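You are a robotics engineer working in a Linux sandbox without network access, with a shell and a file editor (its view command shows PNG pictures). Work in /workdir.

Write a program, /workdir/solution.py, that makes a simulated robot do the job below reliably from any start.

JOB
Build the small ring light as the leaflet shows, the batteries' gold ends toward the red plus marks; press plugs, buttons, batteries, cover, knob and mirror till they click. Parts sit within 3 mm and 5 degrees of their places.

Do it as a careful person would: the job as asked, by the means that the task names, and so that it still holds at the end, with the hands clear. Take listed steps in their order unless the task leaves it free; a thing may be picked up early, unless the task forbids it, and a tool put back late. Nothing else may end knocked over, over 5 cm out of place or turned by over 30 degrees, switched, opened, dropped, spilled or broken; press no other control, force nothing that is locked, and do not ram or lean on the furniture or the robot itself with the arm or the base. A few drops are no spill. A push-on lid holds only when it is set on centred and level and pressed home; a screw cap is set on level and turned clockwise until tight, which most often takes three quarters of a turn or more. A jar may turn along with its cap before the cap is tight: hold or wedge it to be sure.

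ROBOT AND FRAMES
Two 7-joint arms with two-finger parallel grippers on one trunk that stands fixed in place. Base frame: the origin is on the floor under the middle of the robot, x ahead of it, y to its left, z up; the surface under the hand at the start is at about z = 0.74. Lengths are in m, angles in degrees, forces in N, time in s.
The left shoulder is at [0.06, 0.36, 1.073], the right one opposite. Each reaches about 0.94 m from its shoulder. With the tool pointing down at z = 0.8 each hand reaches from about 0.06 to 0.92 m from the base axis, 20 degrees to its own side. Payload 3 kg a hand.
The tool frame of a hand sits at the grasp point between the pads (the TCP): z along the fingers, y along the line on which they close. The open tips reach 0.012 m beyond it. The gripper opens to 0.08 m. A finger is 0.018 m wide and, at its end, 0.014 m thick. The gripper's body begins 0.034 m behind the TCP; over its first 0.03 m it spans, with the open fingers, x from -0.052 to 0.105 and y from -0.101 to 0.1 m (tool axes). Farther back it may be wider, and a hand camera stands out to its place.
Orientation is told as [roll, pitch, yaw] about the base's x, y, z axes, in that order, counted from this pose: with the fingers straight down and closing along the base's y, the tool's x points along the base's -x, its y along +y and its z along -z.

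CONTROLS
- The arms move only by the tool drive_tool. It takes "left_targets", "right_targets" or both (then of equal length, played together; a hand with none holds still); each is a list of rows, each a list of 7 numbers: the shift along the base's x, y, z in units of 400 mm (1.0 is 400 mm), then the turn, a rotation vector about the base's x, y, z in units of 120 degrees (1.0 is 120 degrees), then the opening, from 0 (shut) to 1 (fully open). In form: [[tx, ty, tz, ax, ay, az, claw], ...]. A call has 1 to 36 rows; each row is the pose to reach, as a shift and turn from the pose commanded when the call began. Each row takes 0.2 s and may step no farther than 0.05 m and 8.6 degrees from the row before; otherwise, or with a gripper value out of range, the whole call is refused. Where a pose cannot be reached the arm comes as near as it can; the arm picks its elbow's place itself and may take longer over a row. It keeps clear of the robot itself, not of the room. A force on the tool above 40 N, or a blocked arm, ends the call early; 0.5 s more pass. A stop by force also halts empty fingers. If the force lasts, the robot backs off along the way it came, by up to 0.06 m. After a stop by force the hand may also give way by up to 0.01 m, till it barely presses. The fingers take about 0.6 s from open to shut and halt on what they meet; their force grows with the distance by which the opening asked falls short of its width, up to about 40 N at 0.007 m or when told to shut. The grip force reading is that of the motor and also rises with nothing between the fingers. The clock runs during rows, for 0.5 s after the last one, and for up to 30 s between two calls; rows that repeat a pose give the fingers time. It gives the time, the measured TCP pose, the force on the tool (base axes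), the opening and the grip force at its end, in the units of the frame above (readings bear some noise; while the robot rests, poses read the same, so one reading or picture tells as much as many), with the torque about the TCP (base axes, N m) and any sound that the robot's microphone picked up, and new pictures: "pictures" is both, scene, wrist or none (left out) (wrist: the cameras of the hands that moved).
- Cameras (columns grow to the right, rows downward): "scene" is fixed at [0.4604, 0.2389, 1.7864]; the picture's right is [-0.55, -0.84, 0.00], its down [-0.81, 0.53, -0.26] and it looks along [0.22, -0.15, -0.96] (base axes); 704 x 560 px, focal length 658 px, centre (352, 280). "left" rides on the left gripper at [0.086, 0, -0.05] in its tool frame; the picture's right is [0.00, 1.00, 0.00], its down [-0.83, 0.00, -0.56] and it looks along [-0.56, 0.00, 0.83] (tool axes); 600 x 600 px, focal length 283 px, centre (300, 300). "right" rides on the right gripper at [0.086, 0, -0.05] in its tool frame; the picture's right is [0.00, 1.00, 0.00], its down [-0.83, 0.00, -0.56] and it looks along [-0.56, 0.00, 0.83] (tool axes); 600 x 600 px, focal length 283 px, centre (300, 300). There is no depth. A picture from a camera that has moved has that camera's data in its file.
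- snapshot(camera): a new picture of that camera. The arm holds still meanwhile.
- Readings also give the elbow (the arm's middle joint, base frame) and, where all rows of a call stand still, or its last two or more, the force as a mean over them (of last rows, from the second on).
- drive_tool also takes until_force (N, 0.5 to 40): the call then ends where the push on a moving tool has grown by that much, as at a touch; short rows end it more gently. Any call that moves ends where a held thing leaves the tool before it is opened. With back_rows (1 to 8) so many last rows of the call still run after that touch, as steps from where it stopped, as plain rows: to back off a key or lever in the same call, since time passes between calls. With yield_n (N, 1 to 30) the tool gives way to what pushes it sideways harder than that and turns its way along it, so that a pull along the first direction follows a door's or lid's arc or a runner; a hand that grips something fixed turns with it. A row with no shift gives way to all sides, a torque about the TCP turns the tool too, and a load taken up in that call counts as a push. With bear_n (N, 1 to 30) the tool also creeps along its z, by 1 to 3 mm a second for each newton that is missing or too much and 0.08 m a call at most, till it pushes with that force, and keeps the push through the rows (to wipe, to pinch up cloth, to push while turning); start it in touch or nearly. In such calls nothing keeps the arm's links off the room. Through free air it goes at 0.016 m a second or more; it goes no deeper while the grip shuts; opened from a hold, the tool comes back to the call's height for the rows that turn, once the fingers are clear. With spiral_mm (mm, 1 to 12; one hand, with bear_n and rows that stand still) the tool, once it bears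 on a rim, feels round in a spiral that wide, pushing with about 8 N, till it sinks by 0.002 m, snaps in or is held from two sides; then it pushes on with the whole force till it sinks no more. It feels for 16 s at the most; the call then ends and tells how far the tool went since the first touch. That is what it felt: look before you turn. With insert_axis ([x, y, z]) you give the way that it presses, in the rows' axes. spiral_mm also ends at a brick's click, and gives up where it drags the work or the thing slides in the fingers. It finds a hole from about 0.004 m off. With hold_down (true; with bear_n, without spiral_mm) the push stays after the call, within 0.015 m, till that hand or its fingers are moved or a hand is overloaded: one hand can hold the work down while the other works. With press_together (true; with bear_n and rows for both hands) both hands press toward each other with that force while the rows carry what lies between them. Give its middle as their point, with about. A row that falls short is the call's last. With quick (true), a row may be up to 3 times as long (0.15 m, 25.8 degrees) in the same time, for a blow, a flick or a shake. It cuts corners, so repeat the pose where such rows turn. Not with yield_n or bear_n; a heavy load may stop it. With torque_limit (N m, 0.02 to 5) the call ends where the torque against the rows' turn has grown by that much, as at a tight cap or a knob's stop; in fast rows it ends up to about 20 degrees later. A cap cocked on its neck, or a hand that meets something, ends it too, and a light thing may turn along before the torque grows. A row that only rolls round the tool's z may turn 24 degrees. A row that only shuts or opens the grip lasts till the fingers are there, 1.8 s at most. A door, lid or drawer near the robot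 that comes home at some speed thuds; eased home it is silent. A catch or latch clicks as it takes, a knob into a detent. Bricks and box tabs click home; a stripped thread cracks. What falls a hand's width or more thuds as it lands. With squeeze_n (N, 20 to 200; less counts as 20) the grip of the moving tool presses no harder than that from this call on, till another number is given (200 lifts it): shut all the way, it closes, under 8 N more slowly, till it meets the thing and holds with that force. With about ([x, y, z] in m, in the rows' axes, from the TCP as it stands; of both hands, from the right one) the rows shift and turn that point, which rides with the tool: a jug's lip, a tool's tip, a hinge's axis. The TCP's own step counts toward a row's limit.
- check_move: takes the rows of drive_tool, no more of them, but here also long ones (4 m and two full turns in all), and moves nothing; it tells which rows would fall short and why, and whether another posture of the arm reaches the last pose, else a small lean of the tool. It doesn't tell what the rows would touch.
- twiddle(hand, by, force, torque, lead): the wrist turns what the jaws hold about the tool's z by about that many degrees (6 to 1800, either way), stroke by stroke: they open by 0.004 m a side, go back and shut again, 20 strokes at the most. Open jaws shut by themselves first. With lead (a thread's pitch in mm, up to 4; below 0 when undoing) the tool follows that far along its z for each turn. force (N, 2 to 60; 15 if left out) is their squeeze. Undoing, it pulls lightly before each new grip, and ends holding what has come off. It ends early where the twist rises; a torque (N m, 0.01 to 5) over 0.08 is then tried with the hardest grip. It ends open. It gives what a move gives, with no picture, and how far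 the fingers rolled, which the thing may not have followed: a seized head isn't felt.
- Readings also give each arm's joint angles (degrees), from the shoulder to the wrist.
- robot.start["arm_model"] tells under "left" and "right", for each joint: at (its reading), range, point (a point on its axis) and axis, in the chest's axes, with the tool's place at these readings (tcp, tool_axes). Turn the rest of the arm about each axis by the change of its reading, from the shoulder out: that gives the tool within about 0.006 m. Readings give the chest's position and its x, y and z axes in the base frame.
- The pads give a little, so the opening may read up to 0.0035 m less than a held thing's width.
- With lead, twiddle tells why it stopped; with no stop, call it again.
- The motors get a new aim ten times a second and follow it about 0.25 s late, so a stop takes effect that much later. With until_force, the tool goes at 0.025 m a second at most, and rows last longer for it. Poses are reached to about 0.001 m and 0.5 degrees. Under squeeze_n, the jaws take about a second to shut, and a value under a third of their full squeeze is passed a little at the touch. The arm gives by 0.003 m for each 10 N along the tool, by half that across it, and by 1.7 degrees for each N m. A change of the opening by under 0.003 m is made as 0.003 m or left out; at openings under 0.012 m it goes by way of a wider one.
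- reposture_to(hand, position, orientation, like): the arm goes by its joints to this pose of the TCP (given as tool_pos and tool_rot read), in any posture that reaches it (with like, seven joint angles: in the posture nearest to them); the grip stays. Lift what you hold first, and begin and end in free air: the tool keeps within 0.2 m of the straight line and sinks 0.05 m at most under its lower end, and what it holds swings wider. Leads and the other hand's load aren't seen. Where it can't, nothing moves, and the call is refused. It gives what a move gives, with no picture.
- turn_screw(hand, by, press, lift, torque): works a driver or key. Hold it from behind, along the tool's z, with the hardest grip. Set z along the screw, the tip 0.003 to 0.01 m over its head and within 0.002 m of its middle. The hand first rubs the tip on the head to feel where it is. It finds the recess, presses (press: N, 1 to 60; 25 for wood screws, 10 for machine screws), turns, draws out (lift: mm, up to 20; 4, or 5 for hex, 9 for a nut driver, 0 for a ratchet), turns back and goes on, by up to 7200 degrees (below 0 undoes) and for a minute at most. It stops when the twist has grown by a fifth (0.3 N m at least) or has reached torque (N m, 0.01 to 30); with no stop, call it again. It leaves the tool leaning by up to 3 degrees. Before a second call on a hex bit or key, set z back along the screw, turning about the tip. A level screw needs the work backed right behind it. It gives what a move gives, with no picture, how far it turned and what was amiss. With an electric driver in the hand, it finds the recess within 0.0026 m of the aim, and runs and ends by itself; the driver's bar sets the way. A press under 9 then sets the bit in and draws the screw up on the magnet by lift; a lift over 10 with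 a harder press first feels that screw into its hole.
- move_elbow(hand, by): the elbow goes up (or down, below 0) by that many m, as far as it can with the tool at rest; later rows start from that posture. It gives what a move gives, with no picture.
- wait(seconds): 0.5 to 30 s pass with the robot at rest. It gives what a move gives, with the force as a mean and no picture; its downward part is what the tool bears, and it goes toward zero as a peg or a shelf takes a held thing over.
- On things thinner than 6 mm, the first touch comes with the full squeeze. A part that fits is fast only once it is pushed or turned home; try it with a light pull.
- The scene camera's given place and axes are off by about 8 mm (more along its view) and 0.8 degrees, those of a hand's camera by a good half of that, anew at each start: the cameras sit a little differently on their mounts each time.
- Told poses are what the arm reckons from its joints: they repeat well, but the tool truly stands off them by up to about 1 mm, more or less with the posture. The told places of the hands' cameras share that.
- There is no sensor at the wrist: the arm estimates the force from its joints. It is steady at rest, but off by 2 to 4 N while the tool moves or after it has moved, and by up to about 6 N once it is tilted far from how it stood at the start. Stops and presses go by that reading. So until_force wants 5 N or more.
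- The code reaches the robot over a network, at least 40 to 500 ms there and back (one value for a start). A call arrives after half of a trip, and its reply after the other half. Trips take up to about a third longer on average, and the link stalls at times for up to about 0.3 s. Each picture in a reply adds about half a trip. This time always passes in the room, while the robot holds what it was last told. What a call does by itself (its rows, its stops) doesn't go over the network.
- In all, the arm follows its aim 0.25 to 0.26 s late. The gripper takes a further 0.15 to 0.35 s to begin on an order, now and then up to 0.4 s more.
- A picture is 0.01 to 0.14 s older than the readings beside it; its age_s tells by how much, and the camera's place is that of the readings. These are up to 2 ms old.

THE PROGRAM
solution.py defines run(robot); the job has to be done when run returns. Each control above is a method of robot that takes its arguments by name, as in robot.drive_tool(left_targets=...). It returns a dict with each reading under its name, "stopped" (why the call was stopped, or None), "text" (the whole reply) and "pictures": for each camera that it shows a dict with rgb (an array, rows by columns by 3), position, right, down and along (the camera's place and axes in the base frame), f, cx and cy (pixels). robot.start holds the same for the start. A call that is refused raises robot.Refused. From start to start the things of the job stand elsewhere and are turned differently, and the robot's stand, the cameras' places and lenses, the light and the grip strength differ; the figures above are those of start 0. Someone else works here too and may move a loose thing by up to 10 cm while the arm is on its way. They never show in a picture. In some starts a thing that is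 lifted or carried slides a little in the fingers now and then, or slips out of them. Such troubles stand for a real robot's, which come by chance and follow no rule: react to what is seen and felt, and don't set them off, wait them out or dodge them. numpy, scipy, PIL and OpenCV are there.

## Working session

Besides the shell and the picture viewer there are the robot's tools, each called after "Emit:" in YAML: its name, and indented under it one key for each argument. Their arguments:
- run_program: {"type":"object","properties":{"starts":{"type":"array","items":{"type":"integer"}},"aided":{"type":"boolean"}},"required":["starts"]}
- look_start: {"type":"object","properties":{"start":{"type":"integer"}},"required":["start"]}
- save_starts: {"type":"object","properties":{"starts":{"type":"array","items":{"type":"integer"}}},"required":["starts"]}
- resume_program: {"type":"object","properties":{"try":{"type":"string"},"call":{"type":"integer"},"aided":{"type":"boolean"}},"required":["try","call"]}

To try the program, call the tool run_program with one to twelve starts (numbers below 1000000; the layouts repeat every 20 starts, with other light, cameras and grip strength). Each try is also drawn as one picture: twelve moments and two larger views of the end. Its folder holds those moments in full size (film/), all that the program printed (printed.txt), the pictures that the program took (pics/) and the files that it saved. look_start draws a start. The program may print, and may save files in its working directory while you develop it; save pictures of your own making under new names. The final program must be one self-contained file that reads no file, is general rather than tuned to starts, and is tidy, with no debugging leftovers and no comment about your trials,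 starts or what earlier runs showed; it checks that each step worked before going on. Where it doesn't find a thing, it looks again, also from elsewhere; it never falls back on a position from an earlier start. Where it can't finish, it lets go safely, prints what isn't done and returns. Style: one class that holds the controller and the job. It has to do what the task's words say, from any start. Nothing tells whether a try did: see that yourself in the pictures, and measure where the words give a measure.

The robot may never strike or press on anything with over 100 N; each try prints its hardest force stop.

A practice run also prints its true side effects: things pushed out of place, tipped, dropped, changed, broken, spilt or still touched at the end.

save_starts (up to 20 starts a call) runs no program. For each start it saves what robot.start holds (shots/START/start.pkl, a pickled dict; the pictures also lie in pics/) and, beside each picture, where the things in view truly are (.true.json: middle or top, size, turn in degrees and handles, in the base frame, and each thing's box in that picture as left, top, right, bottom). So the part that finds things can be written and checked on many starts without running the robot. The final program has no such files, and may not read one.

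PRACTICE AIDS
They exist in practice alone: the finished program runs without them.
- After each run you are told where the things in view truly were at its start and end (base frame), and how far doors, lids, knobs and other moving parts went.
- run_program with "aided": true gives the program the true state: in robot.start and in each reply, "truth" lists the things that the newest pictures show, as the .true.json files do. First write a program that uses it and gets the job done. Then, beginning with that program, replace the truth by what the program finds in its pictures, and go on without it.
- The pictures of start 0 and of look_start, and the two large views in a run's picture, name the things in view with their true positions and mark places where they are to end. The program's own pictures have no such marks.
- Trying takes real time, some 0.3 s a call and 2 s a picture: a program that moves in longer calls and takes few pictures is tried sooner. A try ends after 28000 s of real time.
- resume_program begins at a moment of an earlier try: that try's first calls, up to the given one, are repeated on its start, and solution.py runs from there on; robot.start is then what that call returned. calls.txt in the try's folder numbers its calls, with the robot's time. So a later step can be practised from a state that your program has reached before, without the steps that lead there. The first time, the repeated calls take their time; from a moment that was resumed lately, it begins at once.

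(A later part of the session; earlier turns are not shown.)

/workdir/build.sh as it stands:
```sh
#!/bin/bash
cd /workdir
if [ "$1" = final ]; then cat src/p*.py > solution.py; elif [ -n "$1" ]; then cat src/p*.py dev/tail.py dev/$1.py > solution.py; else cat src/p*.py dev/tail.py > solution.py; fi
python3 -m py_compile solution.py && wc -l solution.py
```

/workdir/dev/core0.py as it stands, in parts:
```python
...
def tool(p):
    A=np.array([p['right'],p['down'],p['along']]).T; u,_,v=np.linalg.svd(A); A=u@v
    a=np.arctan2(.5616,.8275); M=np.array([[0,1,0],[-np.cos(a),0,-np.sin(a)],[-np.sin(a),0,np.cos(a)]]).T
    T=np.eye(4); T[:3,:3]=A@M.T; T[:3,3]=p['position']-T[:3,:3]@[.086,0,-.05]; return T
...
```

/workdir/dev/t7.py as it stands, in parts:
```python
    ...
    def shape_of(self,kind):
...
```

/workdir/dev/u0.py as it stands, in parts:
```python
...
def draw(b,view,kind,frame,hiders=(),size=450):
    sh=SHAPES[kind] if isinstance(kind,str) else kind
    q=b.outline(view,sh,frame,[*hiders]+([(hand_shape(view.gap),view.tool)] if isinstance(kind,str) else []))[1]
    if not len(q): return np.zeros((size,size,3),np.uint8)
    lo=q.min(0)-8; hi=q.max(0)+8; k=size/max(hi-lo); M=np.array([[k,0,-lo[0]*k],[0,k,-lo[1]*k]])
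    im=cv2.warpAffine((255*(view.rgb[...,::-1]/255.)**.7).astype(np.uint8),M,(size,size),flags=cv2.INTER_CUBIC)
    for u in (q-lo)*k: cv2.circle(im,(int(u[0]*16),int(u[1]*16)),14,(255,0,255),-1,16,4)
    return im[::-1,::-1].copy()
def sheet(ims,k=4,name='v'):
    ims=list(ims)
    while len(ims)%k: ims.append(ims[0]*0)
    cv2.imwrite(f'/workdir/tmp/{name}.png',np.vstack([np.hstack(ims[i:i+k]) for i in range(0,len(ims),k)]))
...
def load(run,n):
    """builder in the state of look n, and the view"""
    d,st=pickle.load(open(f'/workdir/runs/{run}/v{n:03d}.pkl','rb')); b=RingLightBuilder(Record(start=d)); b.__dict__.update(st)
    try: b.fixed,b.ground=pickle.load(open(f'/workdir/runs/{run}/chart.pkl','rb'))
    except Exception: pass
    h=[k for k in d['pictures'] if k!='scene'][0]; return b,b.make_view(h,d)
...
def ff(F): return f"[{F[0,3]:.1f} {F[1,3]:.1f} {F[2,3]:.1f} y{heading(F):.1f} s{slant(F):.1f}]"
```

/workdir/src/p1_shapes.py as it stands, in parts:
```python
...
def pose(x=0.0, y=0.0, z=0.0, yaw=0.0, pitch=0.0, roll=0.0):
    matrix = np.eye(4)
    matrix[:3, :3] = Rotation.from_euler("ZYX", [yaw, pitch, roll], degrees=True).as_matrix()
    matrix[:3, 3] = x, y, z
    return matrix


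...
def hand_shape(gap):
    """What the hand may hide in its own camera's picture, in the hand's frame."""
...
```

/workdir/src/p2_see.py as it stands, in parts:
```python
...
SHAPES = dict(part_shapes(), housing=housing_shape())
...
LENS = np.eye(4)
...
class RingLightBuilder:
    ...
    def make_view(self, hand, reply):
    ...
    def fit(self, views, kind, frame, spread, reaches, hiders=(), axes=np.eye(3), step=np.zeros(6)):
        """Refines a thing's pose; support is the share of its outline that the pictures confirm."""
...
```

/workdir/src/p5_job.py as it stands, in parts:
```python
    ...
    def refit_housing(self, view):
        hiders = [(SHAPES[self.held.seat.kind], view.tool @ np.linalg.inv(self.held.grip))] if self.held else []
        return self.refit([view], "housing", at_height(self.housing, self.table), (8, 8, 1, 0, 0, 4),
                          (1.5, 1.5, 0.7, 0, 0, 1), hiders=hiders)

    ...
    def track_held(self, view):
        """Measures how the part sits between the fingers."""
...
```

View /workdir/runs/040_start349/film.png

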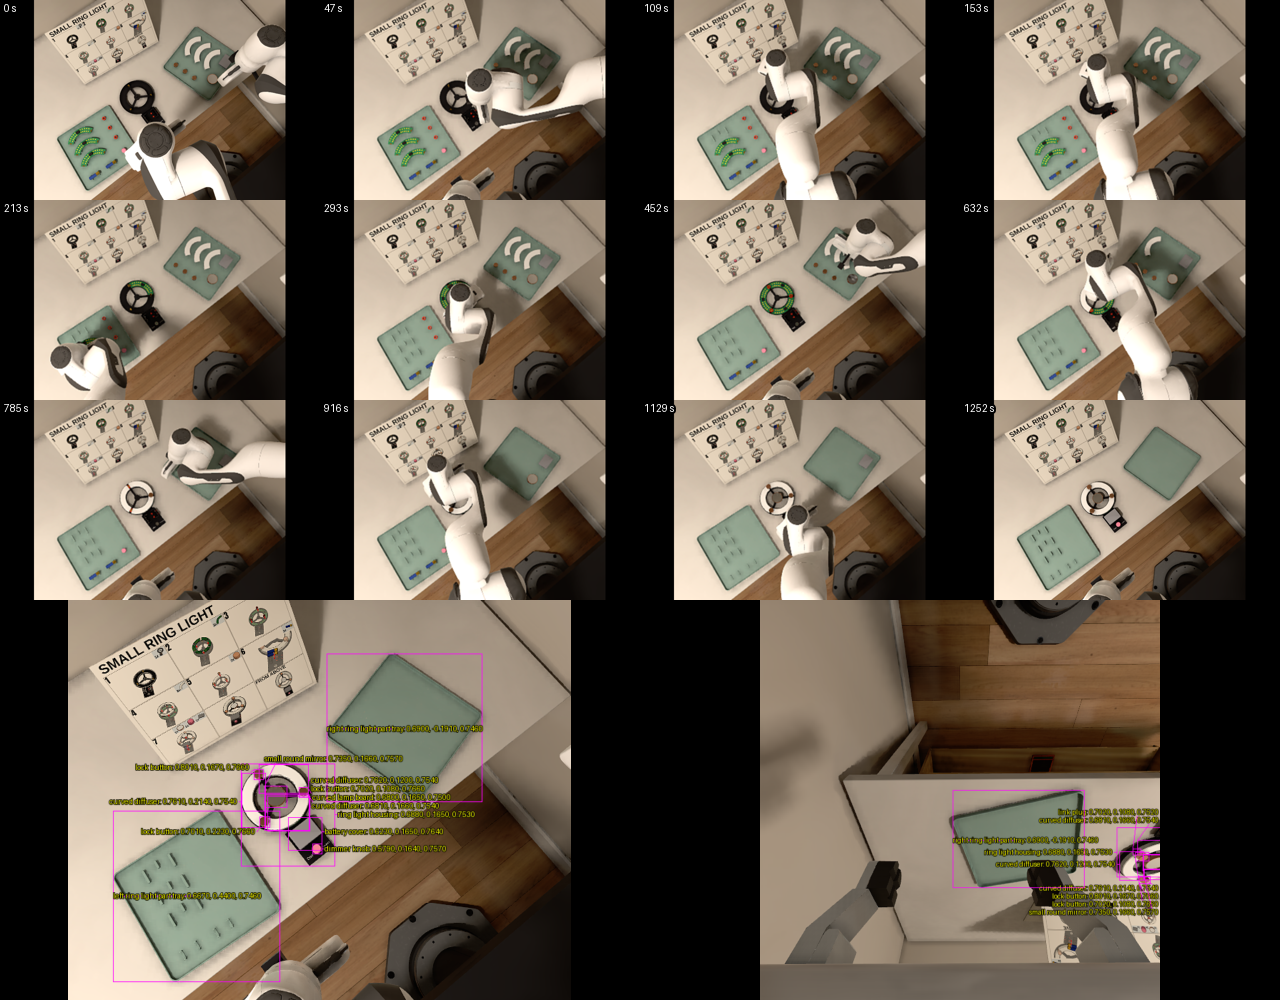

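```bash
cd /workdir && cat dev/tail.py && cat dev/u0.py && ls runs/040_start349/pics/*.png | xargs -n1 basename | tr '\n' ' '; cat sm.py
```

```text
# ---- development logging
import pickle as _pk, time as _tm, sys as _sys, traceback as _tb
np.set_printoptions(precision=2, suppress=True, linewidth=220)
_LOG = open("log.txt", "w", buffering=1)
def _p(*a): print(*a, file=_LOG)
def _f(F): return f"[{F[0,3]:.1f} {F[1,3]:.1f} {F[2,3]:.1f} y{heading(F):.1f} s{slant(F):.1f}]"
class Dev(RingLightBuilder):
    n = 0; low = False
    def look(self, hand):
        v = super().look(hand); self.n += 1
        st = {k: getattr(self, k) for k in ("mount", "white", "table", "housing", "seats", "loose", "held", "first_heading", "fallen")}
        _pk.dump((self.reply, st), open(f"v{self.n:03d}.pkl", "wb"))
        _p(f"  look v{self.n:03d} {hand} {_f(v.tool)} t={self.reply['time_s']} from {_sys._getframe(1).f_code.co_name} q={self.reply[hand+'_joint angles']}")
        return v
    def chart_table(self, views):
        super().chart_table(views); _pk.dump((self.fixed, self.ground), open("chart.pkl", "wb"))
    def adjust_mount(self, hand, views, housing):
        r = super().adjust_mount(hand, views, housing); _p("  mount", hand, _f(housing), _f(r[0]), round(r[1], 2)); return r
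    def refit(self, views, kind, frame, *a, **k):
        r = super().refit(views, kind, frame, *a, **k); _p(f"    refit {kind} in {_sys._getframe(1).f_code.co_name} {_f(r.pose)} step {r.step} sup {r.support:.2f}"); return r
    def fit(self, views, kind, frame, *a, **k):
        r = super().fit(views, kind, frame, *a, **k)
        if _sys._getframe(1).f_code.co_name not in ("refit", "find", "<genexpr>"): _p(f"    fit {kind} {_f(r.pose)} step {r.step} sup {r.support:.2f}")
        return r
    def refit_fallen(self, *a):
        r = super().refit_fallen(*a); _p(f"    FALLEN {_f(r.pose)} up {r.pose[:3,2]} sup {r.support:.2f}"); return r
    def find(self, view, kind, *a, **k):
        r = super().find(view, kind, *a, **k)
        if r: _p(f"    find {kind}", *[f"{_f(t.pose)} {t.merit:.2f}" for t in r])
        return r
    def plan(self, kind):
        t = _tm.time(); r = super().plan(kind); _p(f"PLAN {kind} {r.hand} cost {r.cost:.1f} at {_f(r.lying @ r.grip)} makeshift {r.makeshift} cpu {_tm.time()-t:.1f}"); return r
    def best_slide(self, *a):
        t = _tm.time(); r = super().best_slide(*a)
        if r.any(): _p("SLIDE", _f(self.housing), r, f"cpu {_tm.time()-t:.1f}")
        return r
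    def free_spot(self, held):
        t = _tm.time(); r = super().free_spot(held); _p(f"SPOT {_f(r)} hand {_f(r @ held.grip)} cpu {_tm.time()-t:.1f}"); return r
    def move(self, hand, goal, *a, **k):
        super().move(hand, goal, *a, **k)
        if self.low is not False:
            o = (self.measured(hand) - self.low)[:3, 3]; F = self.force(hand)
            self.tr.append(f"{o[2]:.1f}({o[0]:.1f},{o[1]:.1f})F{F[2]:.0f}" + (f"/{F[0]:.0f},{F[1]:.0f}" if F[2] > 6 else "") + ("*" + str(self.reply["heard"]) if self.reply.get("heard") else ""))
        elif self.reply.get("heard"): _p("    heard", self.reply["heard"], "in", _sys._getframe(1).f_code.co_name)
    def lower(self, hand, goal, *a, **k):
        self.low, self.tr = goal, []
        try: r = super().lower(hand, goal, *a, **k)
        finally: self.low = False; _p("    lower", _f(goal), " ".join(self.tr))
        _p("    ->", self.clicked, round(float(r), 1), "gap", round(self.gap(hand), 1)); return r
    def park(self, hand):
        t = self.reply["time_s"]; w = self.swivel(hand); super().park(hand)
        if self.reply["time_s"] > t: _p(f"    park {hand} swivel {w:.0f} -> {self.swivel(hand):.0f} q={self.reply[hand+'_joint angles']}")
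    def grasp(self, hand, frame, *a):
        try: super().grasp(hand, frame, *a)
        finally: _p(f"    grasp off {(self.measured(hand)-frame)[:3,3]} gap {self.gap(hand):.1f} F {self.force(hand)} grip {self.reply[hand+'_finger_force']}")
    def attempt(self, *steps):
        try:
            for step in steps: step()
        except (RuntimeError, self.robot.Refused) as t:
            w = ">".join(f.name for f in _tb.extract_tb(t.__traceback__)[1:])
            _p("TROUBLE", t, w); print("T:", str(t)[:70]); return False
        return True
def run(robot):
    Dev(robot).build(); _p("END")
import pickle,sys,time,json,glob,os
exec(''.join(open(f).read() for f in sorted(glob.glob('/workdir/src/p*.py'))))
np.set_printoptions(precision=2,suppress=True,linewidth=200)
def rd(run,n): return pickle.load(open(f'/workdir/runs/{run}/{n}.pkl','rb'))
def V(b,run,n):
    d=rd(run,n); h=[k for k in d['pictures'] if k!='scene'][0]; return b.make_view(h,d)
def draw(b,view,kind,frame,hiders=(),size=450):
    sh=SHAPES[kind] if isinstance(kind,str) else kind
    q=b.outline(view,sh,frame,[*hiders]+([(hand_shape(view.gap),view.tool)] if isinstance(kind,str) else []))[1]
    if not len(q): return np.zeros((size,size,3),np.uint8)
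    lo=q.min(0)-8; hi=q.max(0)+8; k=size/max(hi-lo); M=np.array([[k,0,-lo[0]*k],[0,k,-lo[1]*k]])
    im=cv2.warpAffine((255*(view.rgb[...,::-1]/255.)**.7).astype(np.uint8),M,(size,size),flags=cv2.INTER_CUBIC)
    for u in (q-lo)*k: cv2.circle(im,(int(u[0]*16),int(u[1]*16)),14,(255,0,255),-1,16,4)
    return im[::-1,::-1].copy()
def sheet(ims,k=4,name='v'):
    ims=list(ims)
    while len(ims)%k: ims.append(ims[0]*0)
    cv2.imwrite(f'/workdir/tmp/{name}.png',np.vstack([np.hstack(ims[i:i+k]) for i in range(0,len(ims),k)]))
NAMES={'housing':'housing','board':'board','diffuser':'diffuser','plug':'plug','button':'button','blue battery':'battery','cover':'cover','mirror':'mirror','knob':'knob'}
REST={'board':751.6,'battery':747.3,'housing':740}
def things(tr):
    out=[]
    for t in tr:
        k=[v for n,v in NAMES.items() if n in t['name']]
        if not k: continue
        k=k[0]; c=np.array(t['centre'])*1000; a=t['yaw']+90
        off={'housing':46.5,'board':11.5,'diffuser':11.5}.get(k,0)
        out.append((k,pose(*(c[:2]+polar(off,a)),REST.get(k,743.6),a)))
    return out
def truth(s):
    tr={}
    for c in('left','right','scene'):
        for t in json.load(open(f'/workdir/shots/{s%20}/pics/000_{c}.true.json'))['things']: tr[(t['name'],tuple(t['centre']))]=t
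    return things(tr.values())
S9=[20,21,23,26,27,28,29,32,36,38]
def white_of(rgb):
    p=rgb[::4,::4].reshape(-1,3).astype(float)+1; u=np.log(p[:,0]/p[:,1]); v=np.log(p[:,2]/p[:,1])
    p=p[(u>-.04)&(u<.2)&(v>-.2)&(v<0)]; return np.median(p[p[:,1]>=np.median(p[:,1])],0)
def setup(s):
    b=RingLightBuilder(Record(start=pickle.load(open(f'/workdir/shots/{s%20}/start.pkl','rb')))); f=f'/workdir/tmp/cal{s}.pkl'; b.mount={h:LENS.copy() for h in('left','right')}
    if s==11: N={'left':[('004_start11',n) for n in 'La0 La2 La4 Lb0 Lb2 Lb4 Lc2 Ld2'.split()],'right':[('004_start11',n) for n in 'Ra0 Ra1 Ra2 Ra3 Ra4 Re0'.split()]}; W={h:pickle.load(open('/workdir/shots/11/start.pkl','rb'))['pictures'][h]['rgb'] for h in N}
    else: N={h:[(f'009_start{s}',f'{h}_c{i}') for i in range(5)] for h in b.mount}; W={h:rd(f'009_start{s}',h+'_s0')['pictures'][h]['rgb'] for h in N}
    b.white={h:white_of(W[h]) for h in W}; b.balance={h:w[1]/w for h,w in b.white.items()}
    if not os.path.exists(f):
        H=[p for k,p in truth(s) if k=='housing'][0]; R={h:b.adjust_mount(h,[V(b,*n) for n in N[h]],H) for h in N}; print(s,[(r[0][:3,3],heading(r[0]).round(2),round(r[1],2)) for r in R.values()])
        pickle.dump((b.mount,{h:R[h][0] for h in R}),open(f,'wb'))
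    b.mount,b.H=pickle.load(open(f,'rb')); b.mount['above']=pose(roll=180); return b
def S(H,r,a,z): return H@pose(*polar(r,a),z,a)
def A(x,y,z,a): return pose(x,y,z,a)@pose(66)
H11=pose(571.1,-9.8,740,11.25)
L11=[('board0',A(458.2,302.9,752,-3.85),S(H11,66,60,5),16.5,0),('board1',A(515.9,299.1,752,-3.9),S(H11,66,180,5),16.5,0),('board2',A(573.5,295.2,752,-3.9),S(H11,66,-60,5),16.5,0),
('plug0',pose(517.2,168.7,744),S(H11,66,0,7.8),15.5,0),('plug1',pose(569.2,165.2,744),S(H11,66,120,7.8),15.5,0),('plug2',pose(620.6,161.7,744),S(H11,66,-120,7.8),15.5,0),
('diff0',A(467.5,-339.3,744,-2.77),S(H11,66,60,7.8),18.5,-90),('diff1',A(525.4,-342.1,744,-2.77),S(H11,66,180,7.8),18.5,-90),('diff2',A(583.3,-344.9,744,-2.77),S(H11,66,-60,7.8),18.5,90),
('button0',pose(536.3,-212.2,744),S(H11,66,0,21.4),15.3,0),('button1',pose(591.3,-214.9,744),S(H11,66,120,21.4),15.3,0),('button2',pose(646.5,-217.7,744),S(H11,66,-120,21.4),15.3,0),
('batt0',pose(432.9,253.4,747.6,-3.84),H11@pose(-103,0,9.7),17,-90),('batt1',pose(438.6,338,747.6,-3.84),H11@pose(-121,0,9.7),17,-90),
('mirror',pose(460.9,-256.6,744),S(H11,0,0,11.6),15,0),('knob',pose(446.3,173.5,744),H11@pose(-156,0,10),17,0),('cover',pose(453.2,-371.6,744,-2.83),H11@pose(-112,0,22.6),15.2,0)]
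def kn(n): k=n.rstrip('012'); return {'diff':'diffuser','batt':'battery'}.get(k,k)
def alltruth(s):
    T=truth(s); P=[p for k,p in T if k=='plug']; P.sort(key=lambda p:p[0,3]); B=[p for k,p in T if k=='button']; B.sort(key=lambda p:p[0,3])
    return T+[('knob',P[0]@pose(-71,0)),('mirror',B[0]@pose(-73.2,-48))]
def labels(b,v,k,F):
    lab=np.zeros((600,600),np.uint8); cs=[]
    for own,(sh,G) in ((1,(SHAPES[k],F)),(0,(hand_shape(v.gap),v.tool))):
        for c,p in sh:
            uv,d=b.project(v,moved(G,p))
            if d.min()<5: continue
            if c not in cs: cs.append(c)
            cv2.fillConvexPoly(lab,(cv2.convexHull(uv.astype('f'))*16).astype('i'),cs.index(c)+1,8,4)
    return {c:cv2.erode((lab==i+1).astype('B'),np.ones((3,3)))>0 for i,c in enumerate(cs) if c}
def load(run,n):
    """builder in the state of look n, and the view"""
    d,st=pickle.load(open(f'/workdir/runs/{run}/v{n:03d}.pkl','rb')); b=RingLightBuilder(Record(start=d)); b.__dict__.update(st)
    try: b.fixed,b.ground=pickle.load(open(f'/workdir/runs/{run}/chart.pkl','rb'))
    except Exception: pass
    h=[k for k in d['pictures'] if k!='scene'][0]; return b,b.make_view(h,d)
def ortho(b,v,c,half,z,k=2):
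    g=np.stack(np.mgrid[half:-half:-1/k,half:-half:-1/k],-1)+c[:2]
    uv=b.project(v,np.dstack([g,np.full(g.shape[:2],z)]))[0].astype('f')
    return (255*(cv2.remap(v.rgb,uv,None,cv2.INTER_CUBIC)[...,::-1].clip(0,255)/255)**.8).astype('B'),g
def ff(F): return f"[{F[0,3]:.1f} {F[1,3]:.1f} {F[2,3]:.1f} y{heading(F):.1f} s{slant(F):.1f}]"
000_left.png 000_right.png 000_scene.png 004_left.png 010_right.png 013_right.png 015_right.png 018_right.png 020_right.png 023_right.png 025_right.png 031_left.png 033_left.png 036_left.png 039_left.png 041_left.png 044_left.png 047_left.png 049_left.png 057_left.png 121_left.png 143_left.png 145_left.png 148_left.png 155_left.png 173_left.png 176_left.png 178_left.png 186_left.png 205_left.png 209_left.png 212_left.png 218_left.png 241_left.png 243_left.png 250_left.png 273_left.png 275_left.png 282_left.png 306_right.png 308_right.png 315_right.png 329_left.png 331_left.png 338_left.png 355_left.png 359_right.png 361_right.png 368_right.png 381_left.png 383_left.png 391_left.png 408_left.png 412_right.png 414_right.png 421_right.png 435_left.png 437_left.png 444_left.png 460_left.png 462_left.png 464_left.png 471_left.png 487_right.png 489_right.png 496_right.png 510_left.png 512_left.png 518_left.png 536_right.png 538_right.png 544_right.png 559_left.png 561_left.png 567_left.png 601_left.png 603_left.png 609_left.png 629_left.png 631_left.png 637_left.png 665_left.png 667_left.png 673_left.png 697_left.png 699_left.png 705_left.png 729_right.png 731_right.png 737_right.png 790_right.png import sys,re,glob
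for r in sorted(sum((glob.glob(f'/workdir/runs/{a}*') for a in sys.argv[1:]),[])):
    out=[]
    try: L=open(r+'/log.txt').readlines()
    except FileNotFoundError: continue
    n=0
    for l in L:
        if l.startswith('  look'): n=int(l.split()[1][1:])
        if l.startswith('PLAN'): out.append(l.split()[1][:4]+l.split()[2][0].upper())
        if l.startswith('SLIDE'): out.append('SLIDE')
        if l.startswith('SPOT'): out[-1]+='s'
        if l.startswith('TROUBLE'): out.append(f'<{n}:{l[8:].strip()[:44]}>')
        if l.startswith('    -> '): out[-1]+='*' if 'True' in l else '.'
    print(r[14:],' '.join(out))
```

```bash
cd /workdir && ./build.sh
```

```text
1370 solution.py
```

Emit:
run_program:
  starts: [349]

```text
start 349: the program ran to its end; ended at 1128 s after 658 calls; force stops 0; side effects: none; picture: runs/041_start349/film.png
truly, at the start (base frame, m): ring light housing middle [0.697, 0.166, 0.753], turned -91.0 degrees; curved lamp board middle [0.761, 0.477, 0.757], turned -93.0 degrees; curved diffuser middle [0.791, -0.207, 0.75], turned -75.0 degrees; curved lamp board middle [0.703, 0.48, 0.757], turned -93.0 degrees; curved diffuser middle [0.735, -0.222, 0.75], turned -75.0 degrees; curved lamp board middle [0.645, 0.484, 0.757], turned -93.0 degrees; curved diffuser middle [0.679, -0.238, 0.75], turned -75.0 degrees; link plug middle [0.755, 0.347, 0.748], turned -93.0 degrees; lock button middle [0.758, -0.081, 0.749], turned -75.0 degrees; link plug middle [0.703, 0.35, 0.748], turned -93.0 degrees; lock button middle [0.705, -0.096, 0.749], turned -75.0 degrees; link plug middle [0.651, 0.353, 0.748], turned -93.0 degrees; lock button middle [0.652, -0.11, 0.749], turned -75.0 degrees; blue battery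 middle [0.571, 0.521, 0.755], turned -93.0 degrees; blue battery middle [0.566, 0.437, 0.755], turned -93.0 degrees; battery cover middle [0.623, -0.287, 0.749], turned -75.0 degrees
truly, at the end (base frame, m): ring light housing middle [0.692, 0.166, 0.753], turned -90.0 degrees; curved diffuser middle [0.766, 0.12, 0.754], turned -150.0 degrees; curved diffuser middle [0.766, 0.212, 0.754], turned -30.0 degrees; curved diffuser middle [0.684, 0.167, 0.754], turned 90.0 degrees; link plug middle [0.805, 0.166, 0.753], turned -94.0 degrees; lock button middle [0.805, 0.166, 0.766], turned -30.0 degrees; link plug middle [0.706, 0.109, 0.753], turned -55.0 degrees; lock button middle [0.706, 0.223, 0.766], turned -30.0 degrees; lock button middle [0.706, 0.109, 0.766], turned -60.0 degrees; blue battery middle [0.618, 0.165, 0.757], turned -89.0 degrees; battery cover middle [0.627, 0.165, 0.764], turned -90.0 degrees; dimmer knob middle [0.583, 0.165, 0.757], turned -94.0 degrees; small round mirror middle [0.739, 0.166, 0.757], turned -72.0 degrees; left ring light part tray middle [0.666, 0.44, 0.746], turned -94.0 degrees; right ring light part tray middle [0.69, -0.191, 0.746], turned -75.0 degrees
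T: the left hand did not arrive: stopped in row 2 (left hand): the held t
The ring light is built.
```

```bash
cd /workdir && ./build.sh final && python3 sm.py 041 && grep -n "mount\|refit housing\|track_held\|lower\|TROUBLE\|PLAN" runs/041_start349/log.txt | cut -c1-260 | head -48
```

```text
1304 solution.py
041_start349 boarL. boarL. boarL. plugL..* plugL* plugL* diffRs. diffL. diffRs. diffL. diffRs. diffL. buttL* buttRs. buttL* buttRs. buttL* battL* battL.* mirrL <80:the left hand did not arrive: stopped in row> mirrL mirrL* knobL* coveR*
14:  mount right [743.7 165.1 740.0 y-0.5 s0.0] [743.6 165.2 740.4 y-0.9 s0.0] 0.84
23:  mount left [740.0 165.5 740.0 y-0.7 s0.0] [742.3 165.3 738.8 y-1.0 s0.0] 0.78
32:PLAN board left cost 0.6 at [771.2 475.6 767.5 y-3.7 s0.0] makeshift False cpu 0.1
38:    refit board in track_held [774.1 107.2 785.3 y-60.7 s0.3] step [ 0.22 -0.07  0.28 -0.09  0.06 -0.05] sup 0.98
39:    refit housing in refit_housing [742.7 165.5 738.9 y-0.9 s0.0] step [ 0.34  0.2  -0.6   0.    0.    0.11] sup 0.74
40:    lower [774.7 108.1 759.9 y-60.8 s0.1] 26.1(-0.4,-0.5)F1 23.7(0.6,0.3)F0 20.9(0.2,0.3)F-0 18.0(0.1,0.0)F0 15.0(-0.0,0.3)F0 12.5(-0.1,-0.1)F-1 9.3(-0.0,-0.2)F1 6.4(-0.1,-0.3)F0 2.8(-0.1,-0.3)F-0 1.5(-0.1,-0.1)F0 -0.4(-0.0,-0.2)F0 -0.5(0.1,-0.3)F2 -0.6(0.2
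45:PLAN board left cost 0.9 at [655.8 483.0 767.5 y-3.7 s0.0] makeshift False cpu 0.1
51:    refit board in track_held [776.2 221.6 784.3 y59.4 s0.2] step [-0.46 -0.01 -0.25  0.02 -0.14  0.23] sup 0.83
52:    refit housing in refit_housing [742.1 165.3 738.7 y-1.0 s0.0] step [-0.54 -0.2  -0.81  0.    0.   -0.14] sup 0.78
53:    lower [776.4 222.3 760.2 y58.8 s0.1] 25.6(0.1,1.1)F-0 24.6(0.8,-0.9)F-0 22.0(0.1,-0.5)F1 18.4(0.3,-0.7)F-0 15.6(-0.2,0.0)F0 12.8(-0.4,-0.2)F0 10.0(0.0,-0.2)F0 6.4(-0.1,-0.4)F-1 3.3(-0.1,-0.2)F-0 2.4(0.0,-0.4)F0 0.5(0.0,0.7)F-0 -0.0(0.0,0.6)F1 -0.0(-0.1,
58:PLAN board left cost 2.0 at [713.5 479.3 767.6 y-3.6 s0.0] makeshift False cpu 0.0
64:    refit board in track_held [676.8 165.4 785.5 y178.9 s1.1] step [-0.27  0.1  -0.05  1.07 -0.12 -0.15] sup 0.88
65:    refit housing in refit_housing [742.7 165.3 739.1 y-0.7 s0.0] step [ 0.61 -0.01 -0.43 -0.    0.    0.26] sup 0.83
66:    lower [676.4 165.9 760.4 y179.4 s1.1] 26.6(0.6,-0.7)F-0 23.8(-0.1,-0.1)F-1 20.9(0.3,0.1)F0 18.3(0.2,0.1)F-0 15.1(0.4,0.2)F-0 12.0(0.1,-0.1)F1 10.8(0.1,-0.3)F0 7.7(-0.1,-0.0)F-0 4.5(-0.1,-0.0)F0 3.2(-0.2,-0.0)F1 1.4(-0.3,-0.1)F1 0.4(-0.2,0.1)F0 -0.1(0.1,
71:PLAN plug left cost 0.5 at [752.3 347.2 758.6 y0.0 s0.0] makeshift False cpu 0.2
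78:    refit plug in track_held [808.8 164.2 786.1 y-0.7 s0.3] step [ 0.29 -0.03 -0.05  0.    0.14 -0.  ] sup 0.99
79:    refit housing in refit_housing [741.7 166.0 738.7 y-0.7 s0.0] step [-1.01  0.71 -0.76  0.    0.   -0.  ] sup 0.87
80:    lower [807.4 165.2 761.5 y-0.7 s0.1] 23.8(0.0,-0.2)F-0 21.3(-0.2,-0.2)F-0 19.0(0.0,-0.4)F1 17.5(0.0,-0.3)F4 17.5(0.0,-0.4)F6 17.3(0.1,-0.4)F8/-4,0 16.8(-0.6,-0.3)F-0
82:    lower [808.3 165.7 761.5 y-0.7 s0.1] 22.4(-0.0,-0.3)F0 20.3(0.2,-0.1)F0 17.9(-0.8,-0.1)F2 17.9(-0.6,-0.0)F7/-3,-2 18.3(0.2,0.8)F4
84:    lower [807.4 166.3 761.5 y-0.7 s0.1] 23.3(-0.2,0.6)F0 20.8(0.0,-0.9)F0 17.6(0.3,0.0)F-1 14.5(-0.1,-0.1)F-1 11.5(-0.3,-0.1)F0 10.5(0.0,-0.3)F-0 9.4(0.0,-0.4)F0 8.2(0.2,-0.5)F1 7.5(-0.1,-0.3)F3 7.3(0.0,-0.3)F6/-3,-2 6.8(0.1,-0.4)F8/-0,-2 6.7(0.1,-0.4)F9/-
86:PLAN plug left cost 0.6 at [649.1 353.5 758.6 y-0.0 s0.0] makeshift False cpu 0.1
92:    refit plug in track_held [709.5 222.9 786.1 y-61.1 s0.2] step [-0.03 -0.04 -0.04  0.    0.14  0.  ] sup 0.99
93:    refit housing in refit_housing [741.6 166.6 738.8 y-0.1 s0.0] step [-0.09  0.58 -0.65  0.    0.    0.63] sup 0.88
94:    lower [708.8 223.8 761.6 y-60.1 s0.1] 23.6(0.1,-0.3)F-0 21.4(0.1,-0.7)F0 18.5(-0.1,0.0)F-0 15.5(-0.4,0.2)F0 12.6(-0.3,-0.1)F-0 11.4(-0.4,-0.1)F-0 10.1(-0.2,-0.2)F0 9.4(-0.2,0.3)F1 8.7(0.3,0.0)F4 7.6(0.1,0.0)F4 7.1(0.0,-0.1)F6/-2,-0 6.7(0.1,0.1)F8/-3,0 5
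96:PLAN plug left cost 0.9 at [701.0 350.2 758.6 y0.0 s0.0] makeshift False cpu 0.1
102:    refit plug in track_held [708.5 109.7 785.5 y60.2 s0.2] step [ 0.42 -0.03  0.01  0.    0.13 -0.  ] sup 1.00
103:    refit housing in refit_housing [741.1 165.7 738.8 y0.1 s0.0] step [-0.52 -0.81 -0.65  0.    0.    0.21] sup 0.86
104:    lower [708.0 108.1 761.5 y60.1 s0.1] 24.0(0.0,-0.2)F-1 21.5(-0.1,-0.2)F0 18.6(-0.2,-0.1)F-1 15.0(-0.1,-0.1)F0 12.7(-0.1,-0.0)F0 10.7(-0.1,-0.4)F2 9.9(-0.1,-0.0)F1 9.1(0.0,-0.0)F3 7.8(0.2,0.1)F3 7.0(0.4,-0.0)F5 6.5(0.5,-0.0)F8/-1,-0 6.5(0.3,0.1)F9/1,-2 
106:PLAN diffuser right cost 31.0 at [745.8 -220.9 761.4 y-75.9 s0.0] makeshift False cpu 0.2
114:    refit diffuser in track_held [580.0 -0.8 782.9 y120.3 s0.3] step [-0.97  0.07  0.26  0.13  0.01  0.43] sup 0.87
115:    lower [581.3 -0.3 757.7 y29.6 s0.1] 7.5(0.4,-0.4)F2 6.1(0.5,-0.6)F0 3.3(-0.4,0.3)F-1 2.0(-0.2,0.2)F-1 0.5(-0.2,0.1)F-2 0.1(1.1,-0.3)F3 0.1(1.1,-0.1)F6/-2,-4 0.1(-0.5,-0.4)F-0
117:PLAN diffuser left cost 0.9 at [580.5 -0.8 758.0 y30.0 s0.0] makeshift False cpu 0.1
124:    refit diffuser in track_held [774.4 222.5 783.2 y59.9 s0.5] step [ 0.46  0.08  0.05  0.31 -0.3  -0.43] sup 0.81
125:    refit housing in refit_housing [740.2 165.8 738.8 y-0.2 s0.0] step [-0.95  0.08 -0.66  0.    0.   -0.31] sup 0.91
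126:    lower [772.6 222.3 764.4 y-29.8 s0.4] 24.4(-0.6,-0.8)F0 21.9(0.3,0.5)F-0 18.7(-0.1,0.5)F0 15.4(0.9,-0.2)F-0 12.5(0.3,-0.2)F-1 9.7(0.3,-0.1)F-0 6.5(-0.6,0.4)F0 3.3(0.1,0.2)F0 2.4(0.1,0.0)F-0 0.5(-0.3,-0.4)F0 0.2(-0.1,-0.4)F2 -0.1(0.7,-0.1)F6 -0.1(0.8,-0
131:PLAN diffuser right cost 34.0 at [802.0 -205.3 761.4 y-75.6 s0.0] makeshift False cpu 0.1
139:    refit diffuser in track_held [579.5 0.1 783.3 y119.6 s0.2] step [ 0.09  0.04  0.08  0.12  0.06 -0.34] sup 0.85
140:    lower [580.4 -0.8 757.9 y30.3 s0.1] 8.0(-0.7,0.4)F-0 6.0(0.5,-0.3)F-2 3.0(0.5,0.0)F-3 2.1(-0.5,0.3)F-2 0.5(0.3,0.2)F-1 0.2(-0.4,-0.4)F-0 0.2(-0.2,-0.2)F5 0.2(-0.3,-0.3)F-2
142:PLAN diffuser left cost 1.8 at [580.5 -0.8 758.0 y-150.0 s0.0] makeshift False cpu 0.1
149:    refit diffuser in track_held [772.0 108.2 782.8 y-60.7 s0.4] step [-0.59 -0.08 -0.24 -0.33 -0.13 -0.27] sup 0.87
150:    refit housing in refit_housing [740.3 166.1 739.0 y-0.0 s0.0] step [ 0.16  0.28 -0.53 -0.    0.    0.16] sup 0.80
151:    lower [773.4 110.0 764.8 y30.2 s0.4] 23.9(-0.5,-0.6)F1 22.5(0.5,0.7)F-0 18.9(-0.5,-0.2)F0 16.2(0.3,0.6)F0 12.8(-0.3,-0.3)F-0 10.0(-0.2,0.1)F0 7.3(-0.1,-0.1)F0 4.4(0.0,0.1)F-0 2.1(-0.1,-0.3)F-0 1.3(0.1,0.0)F0 -0.1(-0.1,-0.2)F0 -0.2(0.1,-0.5)F4 -0.2(0.2,
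156:PLAN diffuser right cost 31.0 at [689.6 -236.5 761.5 y-76.3 s0.0] makeshift False cpu 0.1
164:    refit diffuser in track_held [580.2 0.3 784.0 y120.0 s0.2] step [ 0.16  0.04  0.37 -0.02 -0.06 -0.13] sup 0.86
165:    lower [580.4 -0.9 757.6 y30.1 s0.1] 7.9(0.1,-0.3)F-2 6.2(-0.1,0.5)F-1 3.3(-0.1,0.5)F0 2.1(0.1,0.3)F1 0.8(0.1,0.4)F1 0.2(0.3,0.5)F2 1.0(-0.1,0.2)F0
167:PLAN diffuser left cost 1.9 at [580.5 -0.8 758.0 y30.0 s0.0] makeshift False cpu 0.1
174:    refit diffuser in track_held [674.9 165.6 782.1 y179.7 s0.5] step [-0.32 -0.   -0.38  0.39  0.27 -0.27] sup 0.79
175:    refit housing in refit_housing [740.2 165.5 738.7 y-0.2 s0.0] step [-0.11 -0.59 -0.8   0.    0.   -0.13] sup 0.86
```

```bash
cd /workdir && python3 - <<'E'
import cv2,numpy as np
ims=[]
for n in ('049_left','057_left','121_left','143_left','731_right','737_right','790_right','705_left'):
    im=cv2.imread(f'runs/040_start349/pics/{n}.png')[::-1,::-1][60:480,90:510].copy(); cv2.putText(im,n,(2,14),0,0.5,(0,0,255),1); ims.append(im)
cv2.imwrite('tmp/v.png',np.vstack([np.hstack(ims[:4]),np.hstack(ims[4:])]))
E
```

```text
(no output)
```

View /workdir/tmp/v.png

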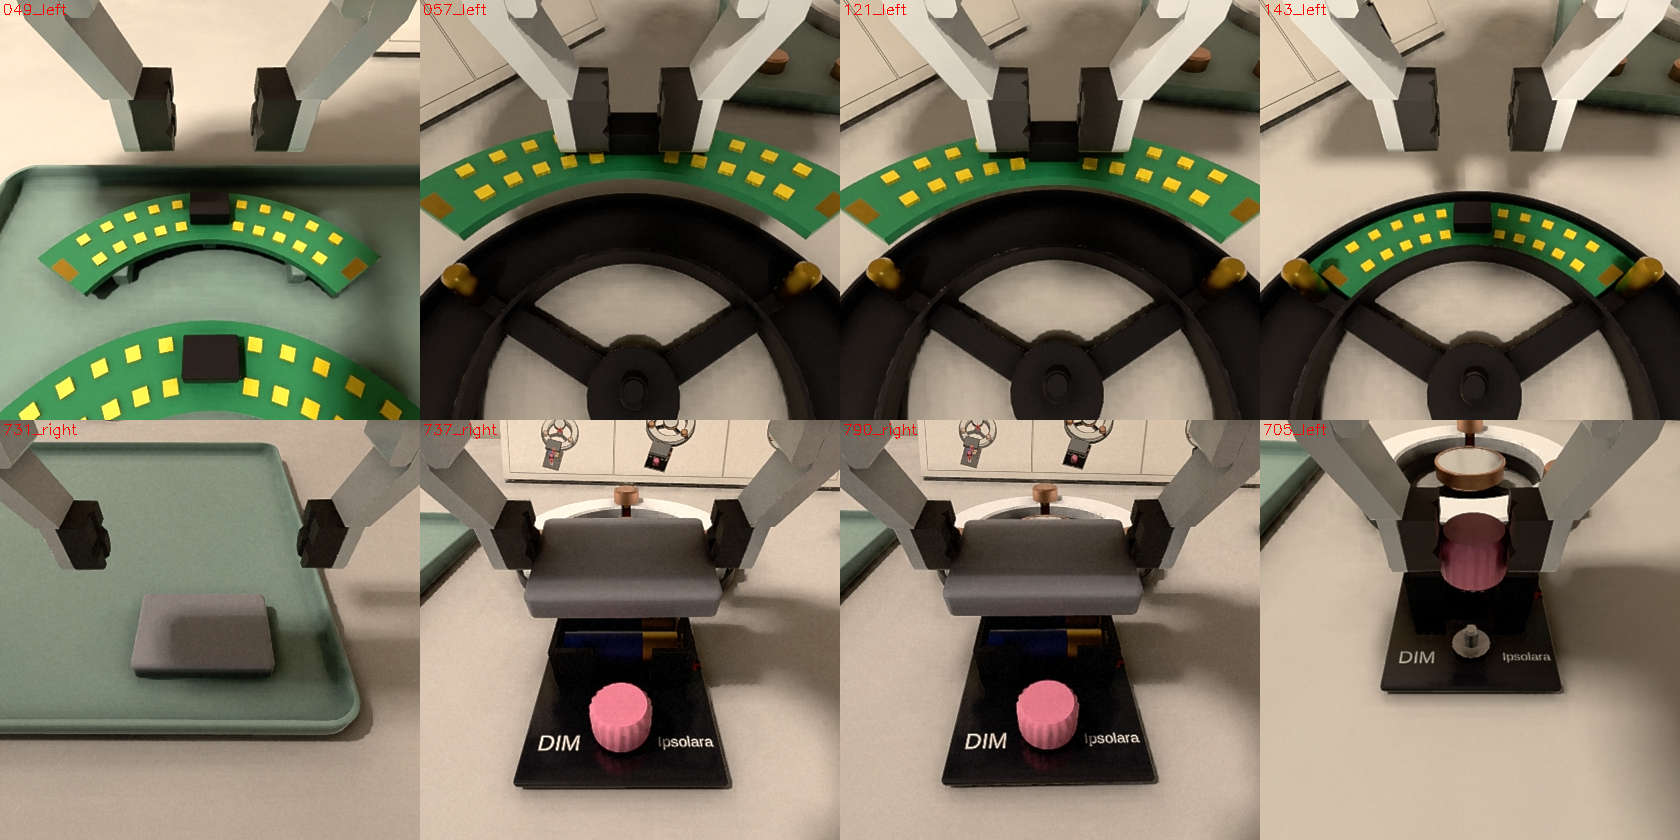

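```bash
cd /workdir && tail -12 runs/041_start349/log.txt | cut -c1-420; python3 - <<'E'
import glob,re,collections,numpy as np
R=collections.defaultdict(list)
for f in sorted(glob.glob('/workdir/runs/03[5-8]*/log.txt')+glob.glob('/workdir/runs/041*/log.txt')):
    L=open(f).readlines(); kind=None
    for i,l in enumerate(L):
        if l.startswith('PLAN'): kind=l.split()[1]; n=0; spot=False
        if l.startswith('SPOT'): spot=True
        if l.startswith('    lower') and not spot and i+1<len(L) and L[i+1].startswith('    ->'):
            t=[(float(a),float(b)) for a,b in re.findall(r'(-?[\d.]+)\([-\d.,]+\)F(-?\d+)',l)]
            f0=t[1][1]; z6=[z for z,F in t if F-f0>=6]
            R[kind].append((L[i+1].split()[1]=='True',z6[0] if z6 else np.nan,float(L[i+1].split()[2]),n,f[14:26])); n+=1
for k,v in R.items():
    ok=[x for x in v if x[0]] if k not in('board','diffuser') else [x for x in v if x[2]<1.5]; no=[x for x in v if x not in ok]
    print(k,len(ok),'z at 6N pct',np.nanpercentile([x[1] for x in ok],[0,10,50,90,100]).round(1),'end',np.percentile([x[2] for x in ok],[0,50,100]).round(1),'| misses',len(no),sorted(x[2] for x in no)[:40] if k!='battery' and k!='plug' else '')
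print([x for x in R['cover'] if not x[0]])
E
awk 'NR>=690' runs/040_start349/calls.txt | awk '{printf "%s:%s ",$1,$2}'
```

```text
    park left swivel 46 -> 16 q=[-1.5, -31.8, 4.9, 157.6, 3.0, 54.2, 1.2]
  look v090 right [602.4 -244.1 801.3 y15.5 s0.3] t=1081.3 from pick q=[5.6, 28.0, 6.0, 125.4, -6.6, 26.9, 1.3]
  look v091 right [623.3 -286.9 801.3 y15.5 s0.3] t=1084.1 from pick q=[1.5, 29.4, 5.5, 122.6, -6.1, 28.2, -3.8]
    refit cover in track_part [622.5 -287.0 744.0 y15.1 s0.0] step [-0.19  0.55  1.08  0.   -0.   -0.69] sup 0.83
    grasp off [ 0.32  0.38 -0.04] gap 63.3 F [-0.6 -1.6 -0.2] grip 36.8
  look v092 right [628.0 166.0 801.9 y0.3 s0.3] t=1095.8 from place q=[39.7, 62.6, 5.1, 60.0, -5.2, 57.7, 44.4]
    refit cover in track_held [628.0 166.1 782.5 y0.2 s0.3] step [ 0.11  0.09 -4.57  0.01 -0.02 -0.13] sup 0.89
    refit housing in refit_housing [739.6 166.6 740.6 y0.1 s0.0] step [-0.23  0.6   1.06  0.   -0.   -0.22] sup 0.90
    lower [627.5 166.3 778.9 y0.2 s0.0] 11.9(0.8,0.3)F1 10.3(0.0,0.1)F-2 6.6(-0.4,-0.2)F-0 5.7(-0.2,-0.0)F-1 3.5(-0.2,-0.1)F-1 2.6(0.0,-0.1)F-0 1.4(0.3,0.4)F0 0.7(0.7,0.3)F2 0.6(0.8,0.4)F4 0.5(0.7,0.3)F7/-2,-1 0.5(0.8,0.3)F9/-3,-1 0.5(0.9,0.4)F12/-4,-3 0.4(1.0,0.4)F14/-5,-3 0.3(1.1,0.5)F17/-7,-5 -0.7(0.4,0.1)F16/-6,-4*snap -0.7(0.4,0.1)F19/-6,-4 -0.6(-0.4,-1.1)F1
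    -> True -0.7 gap 62.9
    park right swivel 9 -> 11 q=[-0.2, -32.2, 3.6, 157.9, 2.2, 54.1, 1.7]
END
board 87 z at 6N pct [-0.7 -0.5 -0.2  0.1  6.5] end [-0.7 -0.2  0.8] | misses 5 [1.7, 6.3, 7.2, 7.2, 7.3]
plug 87 z at 6N pct [4.8 6.2 6.6 7.1 7.9] end [-0.9  0.5  2. ] | misses 7 
diffuser 86 z at 6N pct [-0.5 -0.5 -0.1  0.2  0.3] end [-0.6  0.   1.1] | misses 18 [2.3, 2.3, 2.3, 2.3, 2.4, 2.4, 2.5, 2.6, 2.6, 2.6, 2.7, 3.9, 4.6, 10.8, 10.8, 11.0, 11.3, 11.3]
button 84 z at 6N pct [-0.7  0.2  1.   1.6  5.9] end [-0.9  0.   2.3] | misses 59 [3.3, 3.9, 4.4, 4.5, 4.6, 4.6, 4.6, 4.7, 4.8, 5.0, 5.1, 5.1, 5.1, 5.1, 5.1, 5.1, 5.1, 5.1, 5.2, 5.2, 5.2, 5.2, 5.2, 5.2, 5.2, 5.2, 5.2, 5.2, 5.2, 5.2, 5.3, 5.3, 5.3, 5.3, 5.3, 5.3, 5.4, 5.4, 5.4, 5.4]
battery 56 z at 6N pct [-0.7 -0.6  0.   1.3  4. ] end [-1.4  0.2  1.1] | misses 31 
mirror 28 z at 6N pct [0.9 1.2 1.5 1.8 1.9] end [-1.1  0.2  0.7] | misses 0 []
knob 28 z at 6N pct [-0.3  0.   0.7  1.   1.2] end [-1.4 -0.4  0. ] | misses 19 [5.9, 6.2, 6.4, 6.6, 6.7, 6.7, 6.7, 6.8, 6.9, 6.9, 7.0, 7.0, 7.0, 7.1, 7.2, 7.3, 7.4, 7.6, 8.0]
cover 28 z at 6N pct [0.2 0.3 0.6 0.9 1. ] end [-1.  -0.6 -0.1] | misses 0 []
[]
690:1168.7 691:1170.0 692:1171.2 693:1172.6 694:1173.9 695:1175.0 696:1176.3 697:1177.6 698:1178.9 699:1180.2 700:1181.6 701:1182.8 702:1183.9 703:1185.2 704:1186.5 705:1187.8 706:1189.1 707:1190.4 708:1191.5 709:1192.8 710:1194.1 711:1195.3 712:1196.6 713:1197.9 714:1199.0 715:1200.3 716:1201.6 717:1202.9 718:1204.2 719:1205.5 720:1206.8 721:1207.9 722:1209.2 723:1210.5 724:1211.8 725:1213.1 726:1214.4 727:1215.7 728:1217.0 729:1218.1 730:1219.4 731:1220.8 732:1221.9 733:1223.7 734:1225.1 735:1226.3 736:1227.6 737:1228.9 738:1230.2 739:1231.5 740:1232.8 741:1234.0 742:1235.3 743:1236.6 744:1237.9 745:1239.2 746:1240.5 747:1241.8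 748:1243.1 749:1244.2 750:1246.0 751:1247.1 752:1248.6 753:1252.0 
```

```bash
cd /workdir/dev && cat > v1.py <<'E'
from u0 import *
def pv(b,run,n,hand,gap):
    f=f'/workdir/runs/{run}/pics/{n}_{hand}'; j=json.load(open(f+'.json')); j['rgb']=cv2.imread(f+'.png')[...,::-1]
    R=np.transpose([j['right'],j['down'],j['along']])@LENS[:3,:3].T
    p=np.array(j['position'])*1000-R@LENS[:3,3]
    return b.make_view(hand,{'pictures':{hand:j},hand+'_tool_pos':p/1000,hand+'_finger_gap':gap/1000})
if __name__=='__main__':
    ims=[]
    for n in (737,790):
        b,v0=load('041_start349',92); b.housing=pose(735.5,166,739.5,0.6)
        v=pv(b,'040_start349',n,'right',63.3); print(ff(v.tool)); g0=b.held.grip.copy()
        for rep in range(2):
            b.track_held(v); print(' grip',ff(b.held.grip),np.linalg.inv(b.held.grip)[:3,2])
        s=b.refit_housing(v); print(' housing',ff(s.pose),s.step,s.support)
        F=v.tool@np.linalg.inv(b.held.grip); print(' support',b.fit([v],'cover',F,(.1,)*6,(1.5,)).support)
        ims+=[draw(b,v,'cover',F,size=520),draw(b,v,b.shape_of('housing'),s.pose,[(SHAPES['cover'],F),(hand_shape(v.gap),v.tool)],size=520)]
    sheet(ims,2)
E
python3 v1.py
```

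```text
[623.4 165.2 805.7 y0.6 s9.9]
 grip [2.1 -0.1 17.0 y-0.0 s0.2] [ 0. -0.  1.]
 grip [2.2 -0.1 16.9 y-0.1 s0.3] [ 0. -0.  1.]
 housing [736.0 166.2 740.4 y0.0 s0.0] [ 0.48  0.25  0.95  0.    0.   -0.59] 0.8828828828828829
 support 0.9351851851851852
[622.0 166.0 805.2 y0.1 s9.6]
 grip [-2.9 -0.0 14.4 y0.1 s11.4] [ 0.2  -0.    0.98]
 grip [-2.7 -0.1 14.3 y0.1 s11.5] [ 0.2  -0.    0.98]
 housing [735.2 166.0 740.5 y0.4 s0.0] [-0.3   0.04  1.04  0.    0.   -0.2 ] 0.8816568047337278
 support 0.855
```

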